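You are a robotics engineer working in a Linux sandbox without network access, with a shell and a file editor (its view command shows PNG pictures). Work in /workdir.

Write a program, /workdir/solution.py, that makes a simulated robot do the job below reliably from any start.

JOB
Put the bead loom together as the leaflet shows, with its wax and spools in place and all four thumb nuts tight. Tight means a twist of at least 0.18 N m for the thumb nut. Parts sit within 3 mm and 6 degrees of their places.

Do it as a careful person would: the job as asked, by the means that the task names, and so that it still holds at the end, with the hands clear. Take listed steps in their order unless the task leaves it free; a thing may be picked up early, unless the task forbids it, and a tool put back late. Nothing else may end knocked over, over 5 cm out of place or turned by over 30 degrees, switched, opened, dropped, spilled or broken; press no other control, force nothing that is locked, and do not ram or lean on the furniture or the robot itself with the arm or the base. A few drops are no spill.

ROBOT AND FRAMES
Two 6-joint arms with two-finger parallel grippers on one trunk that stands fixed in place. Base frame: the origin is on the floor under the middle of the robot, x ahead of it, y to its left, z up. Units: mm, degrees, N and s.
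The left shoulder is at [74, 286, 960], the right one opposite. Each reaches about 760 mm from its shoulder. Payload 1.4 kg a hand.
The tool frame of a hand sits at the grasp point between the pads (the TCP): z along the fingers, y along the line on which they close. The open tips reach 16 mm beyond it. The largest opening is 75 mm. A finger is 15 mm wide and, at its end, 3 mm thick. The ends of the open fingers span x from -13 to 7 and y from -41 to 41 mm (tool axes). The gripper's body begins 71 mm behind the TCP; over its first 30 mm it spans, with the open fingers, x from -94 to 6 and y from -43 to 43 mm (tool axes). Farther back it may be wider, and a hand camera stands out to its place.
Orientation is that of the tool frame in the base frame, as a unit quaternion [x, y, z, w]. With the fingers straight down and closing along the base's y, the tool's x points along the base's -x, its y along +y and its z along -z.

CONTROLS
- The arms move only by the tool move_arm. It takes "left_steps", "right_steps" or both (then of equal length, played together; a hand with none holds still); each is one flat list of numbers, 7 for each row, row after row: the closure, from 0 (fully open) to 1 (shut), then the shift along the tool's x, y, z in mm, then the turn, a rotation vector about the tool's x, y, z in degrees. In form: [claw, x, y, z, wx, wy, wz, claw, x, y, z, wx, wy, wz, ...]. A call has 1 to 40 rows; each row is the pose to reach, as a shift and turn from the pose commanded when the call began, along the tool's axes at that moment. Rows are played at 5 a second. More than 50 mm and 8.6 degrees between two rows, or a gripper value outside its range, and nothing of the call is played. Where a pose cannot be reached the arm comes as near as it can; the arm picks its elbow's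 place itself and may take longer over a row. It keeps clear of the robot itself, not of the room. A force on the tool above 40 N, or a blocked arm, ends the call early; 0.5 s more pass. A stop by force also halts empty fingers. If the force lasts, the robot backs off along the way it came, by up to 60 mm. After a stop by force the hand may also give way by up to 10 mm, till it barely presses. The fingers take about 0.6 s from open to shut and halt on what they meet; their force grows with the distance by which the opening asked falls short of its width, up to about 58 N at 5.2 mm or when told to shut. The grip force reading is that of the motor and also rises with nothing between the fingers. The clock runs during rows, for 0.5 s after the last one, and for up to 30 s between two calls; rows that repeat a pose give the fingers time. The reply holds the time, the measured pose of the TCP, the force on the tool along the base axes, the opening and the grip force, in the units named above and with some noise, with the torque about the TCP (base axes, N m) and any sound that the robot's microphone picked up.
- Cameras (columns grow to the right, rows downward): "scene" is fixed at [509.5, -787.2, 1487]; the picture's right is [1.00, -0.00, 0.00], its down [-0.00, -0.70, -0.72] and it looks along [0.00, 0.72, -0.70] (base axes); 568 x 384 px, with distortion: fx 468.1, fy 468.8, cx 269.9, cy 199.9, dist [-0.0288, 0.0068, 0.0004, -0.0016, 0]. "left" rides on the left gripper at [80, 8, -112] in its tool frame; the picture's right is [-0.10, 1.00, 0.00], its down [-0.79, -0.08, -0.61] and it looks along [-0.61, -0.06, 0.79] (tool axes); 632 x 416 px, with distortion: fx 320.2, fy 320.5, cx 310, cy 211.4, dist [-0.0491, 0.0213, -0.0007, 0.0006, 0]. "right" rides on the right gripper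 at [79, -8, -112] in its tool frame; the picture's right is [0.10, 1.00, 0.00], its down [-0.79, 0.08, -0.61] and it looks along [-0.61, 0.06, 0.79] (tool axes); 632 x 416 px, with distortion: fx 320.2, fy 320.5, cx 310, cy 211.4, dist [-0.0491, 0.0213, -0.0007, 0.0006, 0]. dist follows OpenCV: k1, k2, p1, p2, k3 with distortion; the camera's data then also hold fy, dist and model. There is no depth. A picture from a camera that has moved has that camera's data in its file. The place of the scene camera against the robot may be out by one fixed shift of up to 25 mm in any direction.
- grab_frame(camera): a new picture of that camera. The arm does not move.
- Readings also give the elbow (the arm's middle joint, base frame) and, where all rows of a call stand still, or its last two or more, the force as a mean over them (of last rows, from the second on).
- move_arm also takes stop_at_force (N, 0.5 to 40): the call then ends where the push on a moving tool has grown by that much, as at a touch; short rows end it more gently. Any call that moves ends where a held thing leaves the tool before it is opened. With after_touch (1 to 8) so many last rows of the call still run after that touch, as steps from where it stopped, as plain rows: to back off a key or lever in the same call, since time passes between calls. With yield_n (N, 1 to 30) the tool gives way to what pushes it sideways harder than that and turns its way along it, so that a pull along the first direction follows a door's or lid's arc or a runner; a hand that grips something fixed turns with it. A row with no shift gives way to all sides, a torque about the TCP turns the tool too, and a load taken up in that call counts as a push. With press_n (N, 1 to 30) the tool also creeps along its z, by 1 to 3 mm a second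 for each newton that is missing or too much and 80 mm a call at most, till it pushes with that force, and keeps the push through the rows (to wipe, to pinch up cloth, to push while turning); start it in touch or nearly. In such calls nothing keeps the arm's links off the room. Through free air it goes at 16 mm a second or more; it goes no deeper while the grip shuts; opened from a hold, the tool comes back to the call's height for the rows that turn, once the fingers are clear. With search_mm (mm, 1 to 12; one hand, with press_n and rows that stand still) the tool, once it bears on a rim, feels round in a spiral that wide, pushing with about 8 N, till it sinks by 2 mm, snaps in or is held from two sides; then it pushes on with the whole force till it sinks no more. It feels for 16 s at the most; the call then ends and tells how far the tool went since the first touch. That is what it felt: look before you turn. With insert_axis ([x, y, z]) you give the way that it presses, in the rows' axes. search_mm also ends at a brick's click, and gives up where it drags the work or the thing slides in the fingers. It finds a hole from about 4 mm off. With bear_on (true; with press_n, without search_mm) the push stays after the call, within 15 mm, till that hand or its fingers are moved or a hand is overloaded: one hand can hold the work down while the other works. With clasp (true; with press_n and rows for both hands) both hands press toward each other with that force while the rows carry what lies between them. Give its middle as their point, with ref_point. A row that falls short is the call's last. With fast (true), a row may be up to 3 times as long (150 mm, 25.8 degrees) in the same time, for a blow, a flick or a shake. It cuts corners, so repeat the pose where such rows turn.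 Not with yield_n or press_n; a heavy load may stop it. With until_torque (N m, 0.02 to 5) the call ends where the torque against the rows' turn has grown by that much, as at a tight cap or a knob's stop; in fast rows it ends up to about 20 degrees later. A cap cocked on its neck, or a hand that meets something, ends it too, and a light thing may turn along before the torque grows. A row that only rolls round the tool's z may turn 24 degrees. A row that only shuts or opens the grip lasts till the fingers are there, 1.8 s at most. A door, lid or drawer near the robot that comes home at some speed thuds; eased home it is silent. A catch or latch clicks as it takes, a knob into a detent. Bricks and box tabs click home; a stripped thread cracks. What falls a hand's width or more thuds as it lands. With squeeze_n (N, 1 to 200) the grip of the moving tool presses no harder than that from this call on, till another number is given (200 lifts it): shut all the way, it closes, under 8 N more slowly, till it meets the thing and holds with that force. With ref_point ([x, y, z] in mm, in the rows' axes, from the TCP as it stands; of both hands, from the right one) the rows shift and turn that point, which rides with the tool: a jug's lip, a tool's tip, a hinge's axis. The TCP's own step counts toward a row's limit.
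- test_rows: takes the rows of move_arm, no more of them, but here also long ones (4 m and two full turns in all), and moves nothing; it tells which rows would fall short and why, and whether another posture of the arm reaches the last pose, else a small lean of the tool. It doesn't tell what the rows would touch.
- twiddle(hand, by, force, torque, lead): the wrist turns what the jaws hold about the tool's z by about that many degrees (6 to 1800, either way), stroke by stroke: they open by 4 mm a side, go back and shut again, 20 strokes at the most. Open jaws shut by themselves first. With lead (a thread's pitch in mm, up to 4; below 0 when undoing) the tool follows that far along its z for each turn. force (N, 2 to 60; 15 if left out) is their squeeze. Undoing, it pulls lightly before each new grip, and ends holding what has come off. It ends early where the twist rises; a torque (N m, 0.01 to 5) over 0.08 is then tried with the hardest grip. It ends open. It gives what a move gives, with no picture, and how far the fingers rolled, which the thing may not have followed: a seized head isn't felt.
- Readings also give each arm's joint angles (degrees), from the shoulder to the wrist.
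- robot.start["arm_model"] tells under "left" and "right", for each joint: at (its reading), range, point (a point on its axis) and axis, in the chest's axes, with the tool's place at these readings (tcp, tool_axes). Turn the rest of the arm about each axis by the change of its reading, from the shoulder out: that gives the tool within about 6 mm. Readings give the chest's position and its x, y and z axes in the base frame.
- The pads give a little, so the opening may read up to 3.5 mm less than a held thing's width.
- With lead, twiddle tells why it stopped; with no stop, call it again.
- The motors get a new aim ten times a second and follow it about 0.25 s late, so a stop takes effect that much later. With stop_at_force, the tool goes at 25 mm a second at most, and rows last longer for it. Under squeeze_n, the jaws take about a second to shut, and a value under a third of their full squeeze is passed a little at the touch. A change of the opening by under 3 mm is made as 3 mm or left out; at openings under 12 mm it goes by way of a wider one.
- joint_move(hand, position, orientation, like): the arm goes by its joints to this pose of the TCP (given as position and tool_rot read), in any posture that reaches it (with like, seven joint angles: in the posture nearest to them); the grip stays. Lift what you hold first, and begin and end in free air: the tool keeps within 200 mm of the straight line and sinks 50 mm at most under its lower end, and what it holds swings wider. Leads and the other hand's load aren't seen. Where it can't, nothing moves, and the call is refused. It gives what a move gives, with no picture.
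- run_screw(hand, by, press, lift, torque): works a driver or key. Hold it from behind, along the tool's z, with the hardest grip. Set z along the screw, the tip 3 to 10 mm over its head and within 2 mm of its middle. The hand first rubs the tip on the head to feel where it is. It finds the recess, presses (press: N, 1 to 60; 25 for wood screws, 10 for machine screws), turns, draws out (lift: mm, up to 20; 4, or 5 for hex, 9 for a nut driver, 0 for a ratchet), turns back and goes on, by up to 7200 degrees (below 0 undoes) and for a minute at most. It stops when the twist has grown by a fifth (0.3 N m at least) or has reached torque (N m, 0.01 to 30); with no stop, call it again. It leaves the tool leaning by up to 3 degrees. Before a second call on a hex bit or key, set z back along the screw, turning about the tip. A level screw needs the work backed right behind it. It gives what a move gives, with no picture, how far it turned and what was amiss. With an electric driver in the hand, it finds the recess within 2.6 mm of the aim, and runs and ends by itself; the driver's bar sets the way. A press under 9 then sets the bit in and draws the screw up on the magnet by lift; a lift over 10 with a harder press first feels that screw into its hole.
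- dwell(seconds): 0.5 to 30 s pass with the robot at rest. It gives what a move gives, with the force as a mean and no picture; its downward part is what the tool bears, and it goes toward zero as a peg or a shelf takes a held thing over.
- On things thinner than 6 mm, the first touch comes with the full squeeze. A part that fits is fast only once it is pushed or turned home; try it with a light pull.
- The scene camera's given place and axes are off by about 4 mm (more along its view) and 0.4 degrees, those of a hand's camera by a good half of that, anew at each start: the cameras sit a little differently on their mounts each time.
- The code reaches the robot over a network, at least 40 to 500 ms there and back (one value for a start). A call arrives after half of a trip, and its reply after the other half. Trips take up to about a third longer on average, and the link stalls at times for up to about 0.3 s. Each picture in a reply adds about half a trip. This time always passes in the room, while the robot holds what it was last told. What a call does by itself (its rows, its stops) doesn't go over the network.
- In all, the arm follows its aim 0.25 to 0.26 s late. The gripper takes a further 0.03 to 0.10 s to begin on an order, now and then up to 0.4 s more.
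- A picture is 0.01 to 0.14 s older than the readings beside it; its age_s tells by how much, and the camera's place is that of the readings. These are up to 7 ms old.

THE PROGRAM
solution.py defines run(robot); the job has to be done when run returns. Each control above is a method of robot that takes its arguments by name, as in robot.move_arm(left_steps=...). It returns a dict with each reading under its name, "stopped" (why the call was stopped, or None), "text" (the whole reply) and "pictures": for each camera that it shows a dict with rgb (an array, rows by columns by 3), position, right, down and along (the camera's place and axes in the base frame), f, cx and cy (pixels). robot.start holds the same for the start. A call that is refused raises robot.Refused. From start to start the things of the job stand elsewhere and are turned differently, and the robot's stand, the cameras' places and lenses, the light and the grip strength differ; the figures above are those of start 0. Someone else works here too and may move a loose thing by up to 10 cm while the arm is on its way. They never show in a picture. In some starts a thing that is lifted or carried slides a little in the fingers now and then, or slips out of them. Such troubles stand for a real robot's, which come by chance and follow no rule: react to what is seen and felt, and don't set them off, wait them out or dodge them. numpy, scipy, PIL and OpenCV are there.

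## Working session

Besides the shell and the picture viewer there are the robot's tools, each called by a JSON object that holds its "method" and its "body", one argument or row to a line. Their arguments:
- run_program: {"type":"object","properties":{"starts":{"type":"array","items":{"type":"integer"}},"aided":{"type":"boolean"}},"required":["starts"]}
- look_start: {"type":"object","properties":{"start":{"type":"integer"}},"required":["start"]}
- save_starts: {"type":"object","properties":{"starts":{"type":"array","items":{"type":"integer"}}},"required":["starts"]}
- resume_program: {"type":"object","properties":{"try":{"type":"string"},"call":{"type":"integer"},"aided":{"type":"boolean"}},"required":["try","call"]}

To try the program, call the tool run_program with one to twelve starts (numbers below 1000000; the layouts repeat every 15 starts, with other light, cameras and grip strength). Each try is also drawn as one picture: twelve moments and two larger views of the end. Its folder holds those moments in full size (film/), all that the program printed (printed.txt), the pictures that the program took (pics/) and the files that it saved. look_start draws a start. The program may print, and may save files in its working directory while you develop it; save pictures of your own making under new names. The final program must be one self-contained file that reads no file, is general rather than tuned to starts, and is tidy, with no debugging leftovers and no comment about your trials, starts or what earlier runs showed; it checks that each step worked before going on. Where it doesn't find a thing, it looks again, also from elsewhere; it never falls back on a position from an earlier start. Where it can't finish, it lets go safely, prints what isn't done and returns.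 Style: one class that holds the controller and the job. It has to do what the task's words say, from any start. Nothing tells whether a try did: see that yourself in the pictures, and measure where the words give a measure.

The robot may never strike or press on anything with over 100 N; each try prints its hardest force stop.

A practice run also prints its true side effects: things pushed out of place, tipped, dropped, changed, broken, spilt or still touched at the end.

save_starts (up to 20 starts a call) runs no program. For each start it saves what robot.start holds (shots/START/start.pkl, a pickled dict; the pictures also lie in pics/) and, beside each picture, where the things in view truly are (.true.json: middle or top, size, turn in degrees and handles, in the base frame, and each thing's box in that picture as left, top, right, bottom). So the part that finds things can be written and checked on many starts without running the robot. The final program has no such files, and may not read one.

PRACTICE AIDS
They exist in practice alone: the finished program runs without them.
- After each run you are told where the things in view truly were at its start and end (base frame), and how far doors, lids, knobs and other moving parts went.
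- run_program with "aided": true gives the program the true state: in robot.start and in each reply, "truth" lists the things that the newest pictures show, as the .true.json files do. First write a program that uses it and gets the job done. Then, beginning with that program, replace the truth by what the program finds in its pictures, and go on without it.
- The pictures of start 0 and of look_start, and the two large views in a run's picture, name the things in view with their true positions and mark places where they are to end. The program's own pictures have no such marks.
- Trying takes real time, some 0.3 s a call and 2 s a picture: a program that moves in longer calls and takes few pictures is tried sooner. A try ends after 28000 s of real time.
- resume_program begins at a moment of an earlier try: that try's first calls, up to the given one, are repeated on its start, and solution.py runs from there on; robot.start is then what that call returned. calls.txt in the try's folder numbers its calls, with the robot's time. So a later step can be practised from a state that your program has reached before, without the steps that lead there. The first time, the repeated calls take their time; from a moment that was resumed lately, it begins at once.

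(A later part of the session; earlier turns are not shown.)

```bash
cd /workdir && cat src/40_filter.py
```

```text
# --------------------------------------------------------------------------------------- filter

COUNTS = dict(bed=1, leaflet=1, rest=1, side=2, comb=2, roller=2, spool=2, wax=1, nut=4)
SLOTS = dict(left=slice(0, 36), right=slice(36, 72), scene=slice(72, 78))
# How a part may slide between the pads, in its own axes.
SLIDE = np.array([1.0, 0.15, 1.0, 0.3, 1.5, 0.3])
# How far a hand may stray from where it is believed to be.
STRAY = np.array([4.0, 4.0, 4.0, 1.0, 1.0, 1.0])
GROUND = np.array([[[x, y, TABLE] for y in range(-900, 901, 10)] for x in range(100, 1001, 10)])


def on_table(millimetres, degrees):
    """The spread of a part that stands level."""
    return np.array([millimetres, millimetres, 0.15, 0.05, 0.05, degrees])


def new_world(start):
    """All that is believed: the arms' and cameras' errors, then six numbers for each part's pose."""
    spread = np.r_[ARM_SPREAD, ARM_SPREAD, 15, 15, 15, 0.4, 0.4, 0.4, np.zeros(6 * sum(COUNTS.values()))]
    world = Record(arms={hand: read_arm(start, hand) for hand in HANDS}, parts=[], fitted=[], read={}, opening={}, tints={},
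                   unmounted=list(HANDS), bare=np.zeros(GROUND.shape[:2], bool),
                   mean=np.r_[ARM_ERRORS, ARM_ERRORS, np.zeros(len(spread) - 2 * len(ARM_ERRORS))], cov=np.diag(spread ** 2))
    note_readings(world, start)
    world.first_read = dict(world.read)
    world.mounts = {hand: inverse(world.read[hand]) @ read_picture(start["pictures"][hand]).given for hand in HANDS}
    world.mounts["scene"] = read_picture(start["pictures"]["scene"]).given
    for kind, count in COUNTS.items():
        for _ in range(count):
            first = SLOTS["scene"].stop + 6 * len(world.parts)
            world.parts.append(Record(kind=kind, model=SHAPES[kind], slot=slice(first, first + 6), parent=None,
                                      base=np.eye(4), known=False, seen=False, fit=None, misses=0, turned=0.0))
    world.bed, world.leaflet, world.rest = world.parts[:3]
    for hand in HANDS:
        trust_home(world, hand)
    return world


def trust_home(world, hand):
    """Takes in that an arm's errors nearly cancel where its hand hangs close in front of its shoulder."""
    arm = world.arms[hand]
    home = pose(pointing(0)[:3, :3], [300.0, arm.base[1], 985.0])
    absorb(world, lambda state: true_tool(arm, state[..., SLOTS[hand]], home),
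           Record(pose=home, curvature=np.diag([1, 1, 1, 0, 0, 0]) / 3.0 ** 2, slope=np.zeros(6)))


def note_readings(world, reply):
    """Takes in the arms' readings; the farther an arm has moved, the less its remainder tells."""
    for hand in HANDS:
        read = pose(Rotation.from_quat(reply[hand + "_tool_rot"]).as_matrix(), reply[hand + "_position"])
        way = untwist(inverse(world.read.get(hand, read)) @ read)
        kept = np.exp(-np.linalg.norm(way[:3]) / 250 - np.linalg.norm(way[3:]) / 50)
        slot = np.arange(len(world.mean))[SLOTS[hand]][REMAINDER]
        world.mean[slot] *= kept
        world.cov[slot] *= kept
        world.cov[:, slot] *= kept
        world.cov[slot, slot] += (1 - kept ** 2) * ARM_SPREAD[REMAINDER] ** 2
        world.read[hand], world.opening[hand] = read, reply[hand + "_grip_width"]


def where(world, thing, state=None):
    """The true pose of a part or of a hand's tool, as believed or for given states."""
    state = world.mean if state is None else state
    if thing is None:
        return np.eye(4)
    if isinstance(thing, str):
        return true_tool(world.arms[thing], state[..., SLOTS[thing]], world.read[thing])
    return where(world, thing.parent, state) @ thing.base @ twist(state[..., thing.slot])


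def camera_pose(world, camera, state=None):
    errors = (world.mean if state is None else state)[..., SLOTS[camera]]
    if camera == "scene":
        return world.mounts[camera] @ twist(errors)
    return where(world, camera, state) @ world.mounts[camera] @ twist(errors[..., MOUNT])


def linearised(function, state):
    """A pose that depends on the state, and how it changes in its own axes (6 x n)."""
    poses = function(state + 0.001 * np.eye(len(state) + 1, len(state), -1))
    return poses[0], untwist(inverse(poses[0]) @ poses[1:]).T / 0.001


def set_part(world, part, parent, base, spread):
    """Believes anew that a part has this pose in its parent's frame."""
    part.parent, part.base, part.known, part.misses = parent, base, True, 0
    world.mean[part.slot] = world.cov[part.slot] = world.cov[:, part.slot] = 0
    loosen(world, part, spread)


def loosen(world, part, spread):
    world.cov[part.slot, part.slot] += np.diag(np.square(spread))


def lose(world, part, last=None):
    """Gives up the belief in where a part is; its last place is kept as a hint."""
    set_part(world, part, None, where(world, part) if last is None else last, np.zeros(6))
    part.known, part.seen, part.misses = False, False, 1


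def hand_over(world, part, parent):
    """From now on the part moves with another parent; what is known of its pose is kept."""
    base, rates = linearised(lambda state: inverse(where(world, parent, state)) @ where(world, part, state), world.mean)
    world.cov[part.slot] = rates @ world.cov
    world.cov[:, part.slot] = world.cov @ rates.T
    part.parent, part.base, world.mean[part.slot] = parent, base, 0


def fit_in(world, part, seat):
    """From now on the part sits on the bed; unless it is a nut that has yet to be turned, it counts as a piece of it."""
    set_part(world, part, world.bed, seat, [0.6, 0.6, 0.4, 0.2, 0.2, 0.2])
    if part.kind != "nut" or part.turned:
        world.parts = [other for other in world.parts if other is not part]
        world.fitted.append(part)
        world.bed.model = joined(world.bed.model, part.model, seat)


def absorb(world, relative, fit, limit=np.inf, bias=np.zeros(6)):
    """Updates the belief by a match that may be off by the bias, unless it surprises by more than the limit; tells whether it did."""
    state = world.mean
    for _ in range(3):
        predicted, rates = linearised(relative, state)
        miss = untwist(inverse(fit.pose) @ predicted) + rates @ (world.mean - state)
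        spread = rates @ world.cov @ rates.T + np.outer(bias, bias)
        softened = np.linalg.inv(np.eye(6) + fit.curvature @ spread)
        pull = softened @ (fit.slope - fit.curvature @ miss)
        state = world.mean + world.cov @ rates.T @ pull
    if pull @ spread @ pull > limit:
        return False
    world.mean = state
    world.cov = world.cov - world.cov @ rates.T @ softened @ fit.curvature @ rates @ world.cov
    world.cov = (world.cov + world.cov.T) / 2
    return True


def fit_fingers(world, view, hand):
    """Finds how the camera sits on its mount from where it sees its own fingers."""
    def relative(state):
        return inverse(world.mounts[hand] @ twist(state[..., SLOTS[hand]][..., MOUNT]))

    placed, rates = linearised(relative, world.mean)
    bare = Record(**{**vars(view), "blocked": np.zeros_like(view.blocked)})
    fit = match(bare, finger_shape(world.opening[hand]), placed, rates @ world.cov @ rates.T, [])
    return bool(fit and fit.support > 0.45 and absorb(world, relative, fit))


def prepare(world, picture, camera):
    """A picture with its colours sorted, and the hands and their platform masked out."""
    view = read_picture(picture)
    view.camera = camera
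    if camera in HANDS:
        world.read[camera] = view.given @ inverse(world.mounts[camera])
    back = inverse(camera_pose(world, camera))
    hulls = [carry(back @ where(world, hand), hull) for hand in HANDS for hull in hand_hulls(world.opening[hand])]
    view.blocked = cv2.dilate(silhouette(view, hulls + [carry(back, PLATFORM_TOP)]), np.ones((5, 5), np.uint8)) > 0
    if camera not in world.tints:
        world.tints[camera] = table_tint(view, inverse(back))
    sort_colours(view, world.tints[camera])
    return view


def map_table(world, view):
    """Notes where the view shows the bare table."""
    camera, ground = camera_pose(world, view.camera), GROUND.reshape(-1, 3)
    pixels = project(view, carry(inverse(camera), ground))
    seen = np.flatnonzero(in_sight(view, pixels) & (unit(camera[:3, 3] - ground)[:, 2] > 0.45))
    columns, rows = np.round(pixels[seen]).astype(int).T
    world.bare.flat[seen] |= view.colours["table"][rows, columns] > 0.9


def match_part(world, view, part, leeway):
    """Matches a part where it is believed to be, give or take the leeway."""
    def relative(state):
        return inverse(camera_pose(world, view.camera, state)) @ where(world, part, state)

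    def box(model, at):
        pixels = project(view, carry(at, model.corners))
        return pixels.min(axis=0) - 15, pixels.max(axis=0) + 15

    placed, rates = linearised(relative, world.mean)
    back, (low, high), others = inverse(camera_pose(world, view.camera)), box(part.model, placed), []
    for other in world.parts:
        if other.known and other is not part:
            at = back @ where(world, other)
            first, last = box(other.model, at)
            if (first < high).all() and (last > low).all():
                others.append((other.model, at, part.parent not in HANDS and other.parent not in HANDS))
    search = "edges" if part.parent is not None or (part is world.bed and world.fitted) else "colours"
    return relative, match(view, part.model, placed, rates @ world.cov @ rates.T + np.diag(np.square(leeway)), others, search)


def align_colours(world, view):
    """Where the camera's place among the parts is much in doubt, lays them all at once on the picture's colours."""
    def relative(state):
        return inverse(camera_pose(world, view.camera, state)) @ where(world, parts[0], state)

    parts = [part for part in world.parts if part.known and part.parent not in HANDS]
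    if len(parts) < 2:
        return
    placed, rates = linearised(relative, world.mean)
    spread = rates @ world.cov @ rates.T
    if np.trace(spread[:3, :3]) < 12.0 ** 2:
        return
    layout = [(part.model, inverse(where(world, parts[0])) @ where(world, part)) for part in parts]
    placed = placed @ twist(coarse_search(placed, spread, lambda poses, _: sum(
        colour_fit(view, model, poses @ at).score for model, at in layout)))
    agreeing = [carry(at, model.inside) for model, at in layout if colour_fit(view, model, placed @ at).score > 0.4]
    if len(agreeing) > 1:
        points = np.vstack(agreeing)
        change = pixel_change(view, placed, points[in_sight(view, project(view, carry(placed, points)))]).reshape(-1, 6)
        absorb(world, relative, Record(pose=placed, curvature=change.T @ change / len(change) / 2.0 ** 2, slope=np.zeros(6)))


def align_edges(world, view, parts):
    """Where the edges of the parts in a hand's view fit badly, tries whether all fit after one shift of the hand."""
    def relative(state):
        return inverse(camera_pose(world, view.camera, state)) @ where(world, fixed[0], state) @ anchor

    back, fixed = inverse(camera_pose(world, view.camera)), [part for part in parts if part.parent not in HANDS]
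    solids = [(part.model, back @ where(world, part)) for part in parts]
    edges = [(visible_edges(view, model, at, solids, 7.0), at) for part, (model, at) in zip(parts, solids) if part.parent not in HANDS]
    if sum(len(found[0]) for found, _ in edges) < 60:
        return
    placed = back @ where(world, view.camera)
    points = np.vstack([carry(inverse(placed) @ at, found[0]) for found, at in edges])
    normals = np.vstack([found[2] for found, _ in edges])
    before = edge_fit(view, placed, points, normals, 2)
    if before > 0.52:
        return
    anchor = inverse(where(world, fixed[0])) @ where(world, view.camera)
    rates = linearised(relative, world.mean)[1]
    change = edge_search(view, placed, points, normals, rates @ world.cov @ rates.T + np.diag(np.square(STRAY)))
    placed = placed @ twist(change)
    TRACE("align", before, edge_fit(view, placed, points, normals, 2), change, len(points))
    if edge_fit(view, placed, points, normals, 2) > max(before + 0.08, 0.42):
        slopes = np.einsum("na,nai->ni", normals, pixel_change(view, placed, points))
        fit = Record(pose=placed, curvature=slopes.T @ slopes / len(slopes), slope=np.zeros(6))
        if not absorb(world, relative, fit, limit=9):
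            slot = np.arange(len(world.mean))[SLOTS[view.camera]][REMAINDER]
            world.cov[slot, slot] += np.square(STRAY)
            absorb(world, relative, fit)


def follow_load(world, view, part):
    """Measures how a part sits in the hand: as before, unless it fits clearly better after a slide."""
    trials = [(doubt, *match_part(world, view, part, doubt * SLIDE)) for doubt in (0.3, 2.0, 5.0)]
    trials = [trial for trial in trials if trial[2]]
    if trials:
        usual = trials[0][2].count
        doubt, relative, part.fit = max(trials, key=lambda t: t[2].support * min(t[2].count / usual, 1) ** 0.5 - 0.012 * t[0])
        part.seen = part.fit.support > 0.33 and colour_fit(view, part.model, part.fit.pose).bare < 0.3
        if part.seen:
            loosen(world, part, doubt * SLIDE)
            absorb(world, relative, part.fit, bias=np.r_[unit(inverse(part.fit.pose)[:3, 3]), 0, 0, 0] * (4 if part.model.round else 1))
        TRACE("load", [(t[0], round(t[2].support, 2), t[2].count) for t in trials], doubt)


def follow_parts(world, view):
    """Matches all known parts that the view should show, the largest first."""
    def area(part):
        hulls = [carry(inverse(camera_pose(world, view.camera)) @ where(world, part), hull) for hull in part.model.hulls]
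        return np.count_nonzero(silhouette(view, hulls) & ~view.blocked) if part.known else 0

    align_colours(world, view)
    by_size = sorted(((area(part), part) for part in world.parts), key=lambda item: -item[0])
    if view.camera in HANDS:
        align_edges(world, view, [part for size, part in by_size if size >= 60 and part is not world.leaflet])
    for size, part in by_size:
        part.seen, part.fit = False, None
        if part.parent == view.camera:
            follow_load(world, view, part)
        if size < 60 or part.parent in HANDS or part is world.leaflet:
            part.seen |= part.known and part is world.leaflet
            continue
        leeway = on_table(0.8, 0.5)
        relative, part.fit = match_part(world, view, part, leeway)
        if not part.fit:
            continue
        colours = colour_fit(view, part.model, part.fit.pose)
        if part.fit.support > 0.3 and colours.bare < 0.3:
            if not absorb(world, relative, part.fit, limit=16):
                loosen(world, part, 2 * leeway)
                absorb(world, relative, part.fit)
            part.seen, part.misses = True, 0
        elif colours.seen > 0.5 and (colours.bare > 0.3 or part.fit.support < 0.2):
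            part.misses += 1


def candidates(world, view, kind, taken):
    """Where the view shows a part of this kind standing on the table, outside the taken pixels."""
    model, found = world.bed.model if kind == "bed" else SHAPES[kind], []
    for place in likely_places(view, camera_pose(world, view.camera), kind, model, taken):
        if kind in ("bed", "rest") and abs(wrap(heading(place) - heading(where(world, getattr(world, kind))))) > 90:
            place = place @ turn(Z, 180.0)
        placed, rates = linearised(lambda state: inverse(camera_pose(world, view.camera, state)) @ place, world.mean)
        spread = rates @ world.cov @ rates.T + np.diag(on_table(3 + model.body[0] / 12, 5.0) ** 2)
        back = inverse(camera_pose(world, view.camera))
        others = [(part.model, back @ where(world, part), False) for part in world.parts if part.seen]
        fit = match(view, model, placed, spread, others, "colours")
        if fit:
            colours = colour_fit(view, model, fit.pose)
            whole = colours.seen > (0.55 if kind in ("bed", "leaflet") else 0.85)
            TRACE(view, kind, place, fit, colours)
            apart = kind == "leaflet" or (colours.other > 0.7 and colours.table > 0.35 and colours.bare < 0.15)
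            if whole and apart and fit.support > 0.5 and colours.own > 0.5:
                found.append(Record(kind=kind, place=place, fit=fit, quality=fit.support + colours.score))
    return found


def discover(world, view, kinds):
    """Looks for parts that aren't known yet, or aren't where they were believed to be."""
    def taken():
        back = inverse(camera_pose(world, view.camera))
        hulls = [carry(back @ where(world, part), hull) for part in world.parts if part.seen for hull in part.model.hulls]
        return cv2.dilate(silhouette(view, hulls), np.ones((3, 3), np.uint8)) > 0

    def owner(find):
        free = [p for p in world.parts if p.kind == find.kind and not p.seen and p.parent not in HANDS]
        away = {id(p): np.linalg.norm(where(world, p)[:2, 3] - find.place[:2, 3]) for p in free if p.known}
        close = [p for p in free if p.known and away[id(p)] < 20 + p.model.body[1]]
        missed = [p for p in free if p.known and p.misses and away[id(p)] < 150]
        return min(close or missed or [p for p in free if not p.known], key=lambda p: away.get(id(p), 0), default=None)

    for group in (["bed"], ["leaflet"], ["rest"], ["side"], ["comb", "roller"], ["spool", "wax", "nut"]):
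        if not any(p.kind in group and p.kind in kinds and not p.seen for p in world.parts):
            continue
        finds = [find for kind in group if kind in kinds or kind != "roller" for find in candidates(world, view, kind, taken())]
        for find in sorted(finds, key=lambda find: -find.quality):
            covered = silhouette(view, [carry(find.fit.pose, hull) for hull in SHAPES[find.kind].hulls]) > 0
            part = owner(find)
            if part is None or taken()[covered].mean() > 0.4:
                continue
            set_part(world, part, None, find.place, on_table(40.0, 0.1 if part.model.round else 15.0))
            absorb(world, lambda state: inverse(camera_pose(world, view.camera, state)) @ where(world, part, state), find.fit)
            part.seen, part.fit = True, find.fit


def recheck(world, view, part):
    """Looks whether a lost part sits on one of its seats or, if it is a roller, still on the rest."""
    places, last = [(world.bed, seat) for seat in free_seats(world, part.kind)], where(world, part)
    if part.kind == "roller":
        places += [(world.rest, slot) for slot in vacant(world, "roller", world.rest, REST_SLOTS)]
    for parent, place in places:
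        set_part(world, part, parent, place, [3.0 if parent is world.rest else 1.0, 1.0, 0.7, 0.3, 0.5, 0.5])
        relative, fit = match_part(world, view, part, np.zeros(6))
        colours = fit and colour_fit(view, part.model, fit.pose)
        if fit and fit.count > 40 and fit.support > (0.42 if parent is world.rest else 0.5) and colours.own > 0.5 and colours.seen > 0.6:
            absorb(world, relative, fit)
            return fit_in(world, part, place) if parent is world.bed else None
    lose(world, part, last)


def TRACE(*a):
    pass
```

```bash
cd /workdir && cat src/50_planning.py
```

```text
# ------------------------------------------------------------------------------------- planning

CELL, MAP_CORNER, MAP_SHAPE = 2.0, np.array([-200.0, -1000.0]), (650, 1000)
MARGINS = (2.0, 4.0, 7.0, 14.0, 30.0)
RELAY_COST, STROKE_STEP, NUT_OPENING, EASY_ELBOW = 9.0, 4.0, 38.0, 52.0


def cells(points):
    index = np.round((points[..., :2] - MAP_CORNER) / CELL).astype(int)
    return np.clip(index[..., 0], 0, MAP_SHAPE[0] - 1), np.clip(index[..., 1], 0, MAP_SHAPE[1] - 1)


def open_floor(world):
    """Points on the floor between which no wall can stand: round the table, the platform and the hands' first places."""
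    table = GROUND[cv2.erode(world.bare.astype(np.uint8), np.ones((3, 3), np.uint8), borderValue=0) > 0]
    points = np.vstack([table, PLATFORM_TOP, *(carry(read, hand_points(SHUT)) for read in world.first_read.values())])
    corners = points[cv2.convexHull(points[:, :2].astype(np.float32), returnPoints=False)]
    return (corners * [1, 1, 0] + ring(np.zeros(3), Z, 30, 8)[0]).reshape(-1, 3)


def height_maps(world, without=None):
    """How high a point has to stay over each spot to keep each margin from walls, robot and the parts that stand still."""
    hulls = [open_floor(world), PLATFORM_TOP]
    for part in world.parts:
        if not part.known or part.parent in HANDS or part is without:
            continue
        at = where(world, part)
        if part.kind == "leaflet":
            slope = np.tan(np.radians(LEAFLET_SLOPE))
            hulls += [carry(at, box_corners([-215, y, 0], [215, 200, min((y + 8) * slope, 270)])) for y in range(-4, 150, 4)]
        else:
            hulls += [carry(at, hull) for hull in part.model.hulls]
    heights = np.full(MAP_SHAPE, 3000, np.float32)
    for hull in sorted(hulls, key=lambda hull: hull[:, 2].max()):
        outline = np.round((hull[:, 1::-1] - MAP_CORNER[::-1]) / CELL * 8).astype(np.int32)
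        cv2.fillConvexPoly(heights, cv2.convexHull(outline), float(hull[:, 2].max()), shift=3)
    discs = [cv2.getStructuringElement(cv2.MORPH_ELLIPSE, (2 * int(margin / CELL) + 1,) * 2) for margin in MARGINS]
    return np.array([np.maximum(cv2.dilate(heights, disc) + 0.7 * margin, TABLE + 1) for disc, margin in zip(discs, MARGINS)])


def hand_points(opening):
    """Points all over the fingers, the gripper's body, the wrist and the camera, in the tool frame."""
    points = [skin([-94, -44, -101], [6, 44, -71], 9), skin([72, -20, -130], [94, 20, -106], 12),
              skin([-10, -6, -135], [72, 6, -120], 12)]
    points += [ring(np.array([-44.0, 0, z]), Z, 33 if z > -230 else 62, 16)[0] for z in range(-110, -270, -14)]
    for z in np.r_[16:-5:-4, -10:-72:-7]:
        back, thickness = (np.interp(-z, -FINGER[:, 0], FINGER[:, i]) for i in (1, 2))
        outline = skin([back, 0, -1], [FINGER_FRONT, thickness, 1], 7)
        outline = np.unique(outline * [1, 1, 0], axis=0) + [0, opening / 2, z]
        points += [outline, outline * [1, -1, 1]]
    return np.vstack(points)


def part_points(kind):
    corners = SHAPES[kind].corners
    return skin(corners.min(axis=0), corners.max(axis=0), 7)


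def room(maps, poses, points):
    """For each pose, how many of the margins all the points keep."""
    kept = []
    for some in np.array_split(poses, 1 + len(poses) // 300):
        placed = carry(some, points)
        rows, columns = cells(placed)
        kept.append(sum((placed[..., 2] > layer[rows, columns]).all(axis=-1).astype(int) for layer in maps))
    return np.concatenate(kept)


def reading_for(world, hand, goals, rounds=4):
    """What the arm has to read for its tool to be truly at the goals."""
    reads = goals
    for _ in range(rounds):
        reads = reads @ inverse(true_tool(world.arms[hand], world.mean[SLOTS[hand]], reads)) @ goals
    return reads


def slack_at(world, hand, goals):
    """How many degrees the joints keep from their limits at true poses, both as they stand and as they read."""
    return joints_for(world.arms[hand], np.array([goals, reading_for(world, hand, goals, 2)]))[1].min(axis=0)


def effort(world, hand, maps, tools, points, lift):
    """How hard it is to come down by lift to each tool pose: infinite if out of reach or in the way of things."""
    flat = tools.reshape(-1, 4, 4)
    joints, slack = joints_for(world.arms[hand], flat)
    costs, near = np.full(len(flat), np.inf), np.flatnonzero(slack > 2)
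    if len(near):
        slack[near] = slack_at(world, hand, np.array([flat[near], shift(lift * Z) @ flat[near]])).min(axis=0)
        near = np.flatnonzero(slack > 2)
    if len(near):
        stretch = np.maximum(EASY_ELBOW - joints[near, 2], 0) / 14
        costs[near] = np.array([np.inf, 4, 1.2, 0.3, 0, 0])[room(maps, flat[near], points)] + 8 / slack[near] + stretch
    return costs.reshape(tools.shape[:-2])


def grips_for(kind):
    """The ways to hold a part: tool poses in its frame, the points between the pads, costs, and its width there."""
    width, top, depth, offsets = {
        "wax": (32.0, 20.0, 11.0, {0: 0}), "spool": (27.0, 39.3, 20.0, {0: 0}), "nut": (27.0, NUT_HEIGHT, 11.0, {0: 0}),
        "side": (18.3, SIDE_HEIGHT, 24.0, {0: 1, 22: 0, -22: 0.2, 45: 2, -45: 2}),
        "comb": (22.0, COMB_HEIGHT, 9.3, {0: 0, 14: 0.2, -14: 0.2, 28: 1, -28: 1, 44: 3, -44: 3}),
        "roller": (26.0, 13.0, 22.0, {0: 0, 10: 0.1, -10: 0.1, 20: 0.5, -20: 0.5})}[kind]
    poses, pads, costs = [], [], []
    for lean in (-20, -10, 0, 8, 14, 20, 26, 32, 38, 44, 50, 55):
        for offset, cost in offsets.items():
            hole_in_sight = any(-62 < x - offset < np.interp(lean, (0, 14, 26), (42, 70, 150)) for x in (-STUD_X, STUD_X))
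            pads.append([offset, 0, top - depth / 2])
            poses.append(shift([offset, 0, top - depth]) @ fingertips(lean, min(depth / 2, 8)))
            costs.append((lean / 35) ** 2 + cost + 4 * (kind == "side" and not hole_in_sight))
    return Record(poses=np.array(poses), pads=np.array(pads), costs=np.array(costs), width=width)


def fingertips(lean, bite):
    """The leaning tool with its lowest point at height zero, and its pads over the origin that far from their tips."""
    tool = pointing(0, lean)
    sunk = carry(tool, [[FINGER_FRONT - 0.5, 0, 16], [-7, 0, 16]])[:, 2].min()
    return shift([-carry(tool, [-3, 0, 16 - bite])[0], 0, -sunk]) @ tool


def same_as(kind):
    """The turns that leave a part looking the same."""
    if SHAPES[kind].round:
        return turn(Z, np.arange(0, 360, 12.0))
    flips = turn(Z, [0.0, 180.0])
    return (flips[:, None] @ turn(X, np.arange(-40, 41, 10.0))).reshape(-1, 4, 4) if kind == "roller" else flips


def approaches(kind, width):
    """The ways to meet a part, as (turn, opening, cost): squarely, or askew so that the closing fingers set it straight."""
    ways = [(np.eye(4), width + 18, 0.0)]
    for sign in (-1, 1):
        if kind == "side":
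            ways += [(turn(X, sign * angle), width + 18 + angle / 2, (angle / 11) ** 2) for angle in (8, 16, 23, 30)]
        if kind == "comb":
            ways += [(turn(Z, sign * angle), min(width + 18 + 0.8 * angle, FULL_OPENING), angle / 8) for angle in (15, 30, 42, 52)]
    return ways


def taking(world, hand, kind, at, maps, maps_without):
    """For each grip on a part at this pose: the least cost to take it so, the tool's pose in its frame, the opening."""
    grips, alike = grips_for(kind), same_as(kind)[:, None]
    costs, tools, openings = [], [], []
    for askew, opening, cost in approaches(kind, grips.width):
        swung = alike @ shift(grips.pads) @ askew @ shift(-grips.pads)
        efforts = effort(world, hand, maps, at @ swung @ grips.poses, hand_points(opening), 25) + cost
        if cost:
            free = room(maps_without, (shift(6 * Z) @ at @ swung).reshape(-1, 4, 4), part_points(kind)).reshape(efforts.shape)
            efforts += np.array([8, 3, 1, 0, 0, 0])[free]
        costs += list(efforts)
        tools += list(swung @ grips.poses)
        openings += [opening] * len(alike)
    best, each = np.argmin(costs, axis=0), np.arange(len(grips.poses))
    return Record(costs=np.array(costs)[best, each] + grips.costs, tools=np.array(tools)[best, each], openings=np.array(openings)[best])


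def putting(world, hand, kind, at, maps, lift):
    """For each grip: the least cost to set a part down at this pose, and the tool's pose in that frame."""
    grips = grips_for(kind)
    tools = same_as(kind)[:, None] @ grips.poses
    efforts = effort(world, hand, maps, at @ tools, hand_points(grips.width + 7), lift)
    return Record(costs=efforts.min(axis=0), tools=tools[efforts.argmin(axis=0), np.arange(len(grips.poses))])


def strokes_for(world, maps, seat):
    """The hand and the longest clockwise run of tool poses, relative to a nut on this seat, with which to turn it."""
    angles, best = -np.arange(0, 720, STROKE_STEP), Record(worth=0, hand=None, tools=[])
    for hand in HANDS:
        for lean in (0, 10, 20, 28, 36, 44):
            tools = turn(Z, angles) @ shift((NUT_HEIGHT - 7.5) * Z) @ fingertips(lean, 8.5)
            fine = effort(world, hand, maps, seat @ tools, hand_points(NUT_OPENING), 8) < 6.1
            fine &= joints_for(world.arms[hand], seat @ tools)[0][:, 2] > EASY_ELBOW
            for first in np.flatnonzero(fine[1:] & ~fine[:-1]) + 1:
                run = tools[first:first + np.argmin(np.append(fine[first:], False))]
                if len(run) * (1 - lean / 100) > best.worth:
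                    best = Record(worth=len(run) * (1 - lean / 100), hand=hand, tools=run)
    return best


def seats(kind):
    """Where parts of this kind belong, in the bed's frame."""
    both, sides_top = (-1, 1), BED_TOP + SIDE_HEIGHT
    return {"wax": [standing(0, 0, 0, BED_TOP)], "spool": [standing(i * PEG_X, 0, 0, BED_TOP) for i in both],
            "side": [standing(0, j * STUD_Y, 0, BED_TOP) for j in both],
            "roller": [standing(i * NOTCH_X, 0, 90, BED_TOP + NOTCH_FLOOR + AXLE_RADIUS) for i in both],
            "comb": [standing(i * STUD_X, 0, 90, sides_top) for i in both],
            "nut": [standing(i * STUD_X, j * STUD_Y, 0, sides_top + COMB_HEIGHT + NUT_TRAVEL) for i in both for j in both]}[kind]


REST_SLOTS = [shift([0, side * REST_AXLE_X, REST_AXLE_HEIGHT]) for side in (-1, 1)]
# How far above its seat a part first meets what guides it there.
ENTRY = dict(wax=RING_TOP - BED_TOP, spool=PEG_TOP - BED_TOP, side=STUD_TOP - BED_TOP,
             roller=SIDE_HEIGHT - NOTCH_FLOOR + 8, comb=STUD_TOP - BED_TOP - SIDE_HEIGHT,
             nut=STUD_TOP - BED_TOP - SIDE_HEIGHT - COMB_HEIGHT - NUT_TRAVEL)


def vacant(world, kind, parent, places):
    taken = [part.base[:2, 3] for part in world.fitted + world.parts if part.kind == kind and part.parent is parent]
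    return [place for place in places if all(np.linalg.norm(place[:2, 3] - other) > 10 for other in taken)]


def free_seats(world, kind):
    return vacant(world, kind, world.bed, seats(kind))


def free_spots(world, kind, maps, count):
    """Some poses for a part where the table has been seen bare and nothing stands near."""
    draws = np.random.default_rng(0)
    x, y, yaw = draws.uniform([230, -480, 0], [560, 480, 180], (1500, 3)).T
    spots = shift(np.c_[x, y, np.full(len(x), TABLE + RESTING_HEIGHT.get(kind, 0.0))]) @ turn(Z, yaw)
    index = np.round((carry(spots, SHAPES[kind].around[0])[..., :2] - GROUND[0, 0, :2]) / 10).astype(int)
    inner = cv2.erode(world.bare.astype(np.uint8), np.ones((5, 5), np.uint8), borderValue=0) > 0
    spots = spots[inner[np.maximum(index[..., 0], 0), index[..., 1]].all(axis=1)]
    return spots[np.argsort(-room(maps, shift(3 * Z) @ spots, part_points(kind)), kind="stable")[:count]] if len(spots) else spots


def cheapest_move(part, takes, puts, parent, place):
    """The best hand and grip, given the costs of both hands at both ends."""
    costs = np.array([takes[hand].costs + puts[hand].costs for hand in HANDS])
    side, grip = np.unravel_index(np.argmin(costs), costs.shape)
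    take, put, grips = takes[HANDS[side]], puts[HANDS[side]], grips_for(part.kind)
    return Record(cost=costs[side, grip], urgency=put.costs[grip], hand=HANDS[side], part=part, parent=parent, place=place,
                  take=take.tools[grip], opening=take.openings[grip], grip=grips.poses[grip], put=put.tools[grip],
                  width=grips.width, takes=takes, puts=puts)


def relays(world, move, maps):
    """The moves that set a part on a free spot, from where another grip or the other hand can take it on."""
    kind = move.part.kind
    for spot in free_spots(world, kind, maps, 40):
        downs = {hand: putting(world, hand, kind, spot, maps, 25) for hand in HANDS}
        relay = cheapest_move(move.part, move.takes, downs, None, spot)
        relay.cost += 4 + min((downs[hand].costs + grips_for(kind).costs + move.puts[hand].costs).min() for hand in HANDS)
        yield relay


def hooks(half, top):
    """Poses of the shut fingers just outside a part's face that lies this far along x, and what each costs."""
    points, tools, costs = hand_points(SHUT), [], []
    for yaw, skew, lean, roll in product((0, 90, 180, 270), (-20, 0, 20), (0, 20, 32, 44, 52, 58), (-90, 0, 90)):
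        tool = pointing(yaw + skew, lean, roll)
        tips = carry(tool, points[points[:, 2] > -20])
        rise = 4.5 - tips[:, 2].min()
        low = tips[tips[:, 2] + rise < top + 3]
        tools.append(shift([half + 6 - low[:, 0].min(), -low[:, 1].mean(), rise]) @ tool)
        costs.append((lean / 50) ** 2 + abs(skew) / 15)
    return np.array(tools), np.array(costs)


def drags(world, move, maps, at, depth=2):
    """The moves that shift a flat part along the table with the fingertips, so that it can be taken afterwards."""
    kind, (length, width, _, top) = move.part.kind, move.part.model.body
    for face, half in ((0, length), (90, width), (180, length), (270, width)):
        tools, strain = hooks(half, top)
        tools = turn(Z, face) @ tools
        for distance in (60, 115):
            way = at @ shift(np.linspace(0, -distance, 6)[:, None] * turn(Z, face)[:3, 0])
            crowding = np.array([np.inf, 6, 3, 1.5, 0.5, 0])[room(maps, shift(3 * Z) @ way, part_points(kind))].max()
            costs = np.array([effort(world, hand, maps, way[:, None] @ tools, hand_points(SHUT), 20).max(axis=0) for hand in HANDS])
            side, best = np.unravel_index(np.argmin(costs + strain), costs.shape)
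            cost = 1 + costs[side, best] + strain[best] + crowding
            if np.isfinite(cost):
                takes = {hand: taking(world, hand, kind, way[-1], maps, maps) for hand in HANDS}
                onward = [cheapest_move(move.part, takes, move.puts, None, None)]
                if onward[0].cost > RELAY_COST and depth > 1:
                    onward += drags(world, move, maps, way[-1], depth - 1)
                yield Record(cost=cost + min(option.cost for option in onward), hand=HANDS[side], part=move.part,
                             parent=None, place=way[-1], take=tools[best], opening=SHUT, grip=None)


def plan_move(world, kind):
    """The next move for a loose part of this kind: to a seat, or to a better spot if no grip serves at both ends."""
    maps, free, moves = height_maps(world), free_seats(world, kind), []
    puts = [{hand: putting(world, hand, kind, where(world, world.bed) @ seat, maps, ENTRY[kind] + 8) for hand in HANDS} for seat in free]
    for part in world.parts:
        if part.kind == kind and part.known and part.parent is not world.bed:
            without = height_maps(world, part)
            takes = {hand: taking(world, hand, kind, where(world, part), maps, without) for hand in HANDS}
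            moves.append([cheapest_move(part, takes, put, world.bed, seat) for put, seat in zip(puts, free)])
    shares = [[row[seat] for row, seat in zip(moves, order)] for order in permutations(range(len(free)), len(moves))]
    share = min(shares, key=lambda share: sum(min(move.cost, 3 * RELAY_COST) for move in share))
    for move in sorted(share, key=lambda move: move.cost - 2 * min(move.urgency, RELAY_COST)):
        if move.cost > RELAY_COST:
            without = height_maps(world, move.part)
            options = [move, *relays(world, move, without)]
            if kind == "comb":
                options += drags(world, move, without, where(world, move.part))
            move = min(options, key=lambda option: option.cost)
        if np.isfinite(move.cost):
            break
    return move


def alike_tools(kind, in_hand):
    """The tool's poses in a place's frame that set a held part there."""
    alike = same_as(kind)
    if SHAPES[kind].round:
        alike = turn(Z, np.arange(0, 360, 2.0))
    elif kind == "roller":
        alike = (turn(Z, [0.0, 180.0])[:, None] @ turn(X, np.arange(-90, 90, 2.0))).reshape(-1, 4, 4)
    return alike @ inverse(in_hand)


def departure(kind, placed):
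    """How far a part is from a place, given its pose in that place's frame: sideways, upwards and in degrees."""
    axis = 2 if SHAPES[kind].round else 0
    angle = np.degrees(np.arccos(min(abs(placed[axis, axis]), 1.0)))
    return np.linalg.norm(placed[:2, 3]), placed[2, 3], angle if kind == "roller" else max(angle, tilt(placed))


def joint_path(arm, corners, step, turn_step):
    """Tool poses along straight lines in joint space, no farther apart than the steps."""
    path = []
    for first, last in zip(corners, corners[1:]):
        fine = forward(arm, np.linspace(first, last, 9))[0]
        ways = untwist(inverse(fine[:-1]) @ fine[1:])
        count = 8 * max(np.linalg.norm(ways[:, :3], axis=1).max() / step, np.linalg.norm(ways[:, 3:], axis=1).max() / turn_step)
        path.append(forward(arm, np.linspace(first, last, 2 + int(count))[1:])[0])
    return np.concatenate(path)


def route(world, hand, maps, points, start, goal):
    """The corners (joint angles) of a short and clear way between two poses as the arm reads them, or None."""
    arm, errors, draws = world.arms[hand], world.mean[SLOTS[hand]], np.random.default_rng(0)
    first, last = joints_for(arm, np.array([start, goal]))[0]
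    ups = [np.array([0, -raised, 0, 0, 0, 0]) for raised in (0.0, 8.0, 18.0, 32.0)]
    ways = [[first, first + up, last + down, last] for up in ups for down in ups]
    for _ in range(40):
        tuck = draws.normal([0, -20, 15, 0, 0, 0], [4, 12, 20, 15, 10, 10])
        ways.append([first, first + ups[1], first + tuck, last + tuck, last + ups[1], last])
    best, lowest = None, np.inf
    for number, corners in enumerate(ways):
        corners = [corner for corner, before in zip(corners, [None] + corners) if before is None or np.abs(corner - before).max() > 1e-6]
        if len(corners) < 2:
            return [first, last]
        if number >= len(ups) ** 2 and lowest < 60:
            break
        inner = np.array(corners[1:-1]).reshape(-1, 6)
        inner = np.vstack([inner, true_joints(arm, errors, inner)]) if len(inner) else inner
        if ((inner < arm.limits[:, 0] + 1) | (inner > arm.limits[:, 1] - 1)).any():
            continue
        path = joint_path(arm, corners, 12.0, 4.0)
        if len(path) * 0.15 < lowest:
            tools = true_tool(arm, errors, path)
            rising = np.cumprod(np.diff(path[:, 2, 3], prepend=start[2, 3]) > 5) * (np.arange(len(path)) < 3)
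            kept = np.maximum(room(maps, tools, points), rising)
            cost = len(path) * 0.15 + np.array([np.inf, 40, 12, 4, 1, 0])[kept].sum()
            if cost < lowest:
                best, lowest = corners, cost
    return best
```

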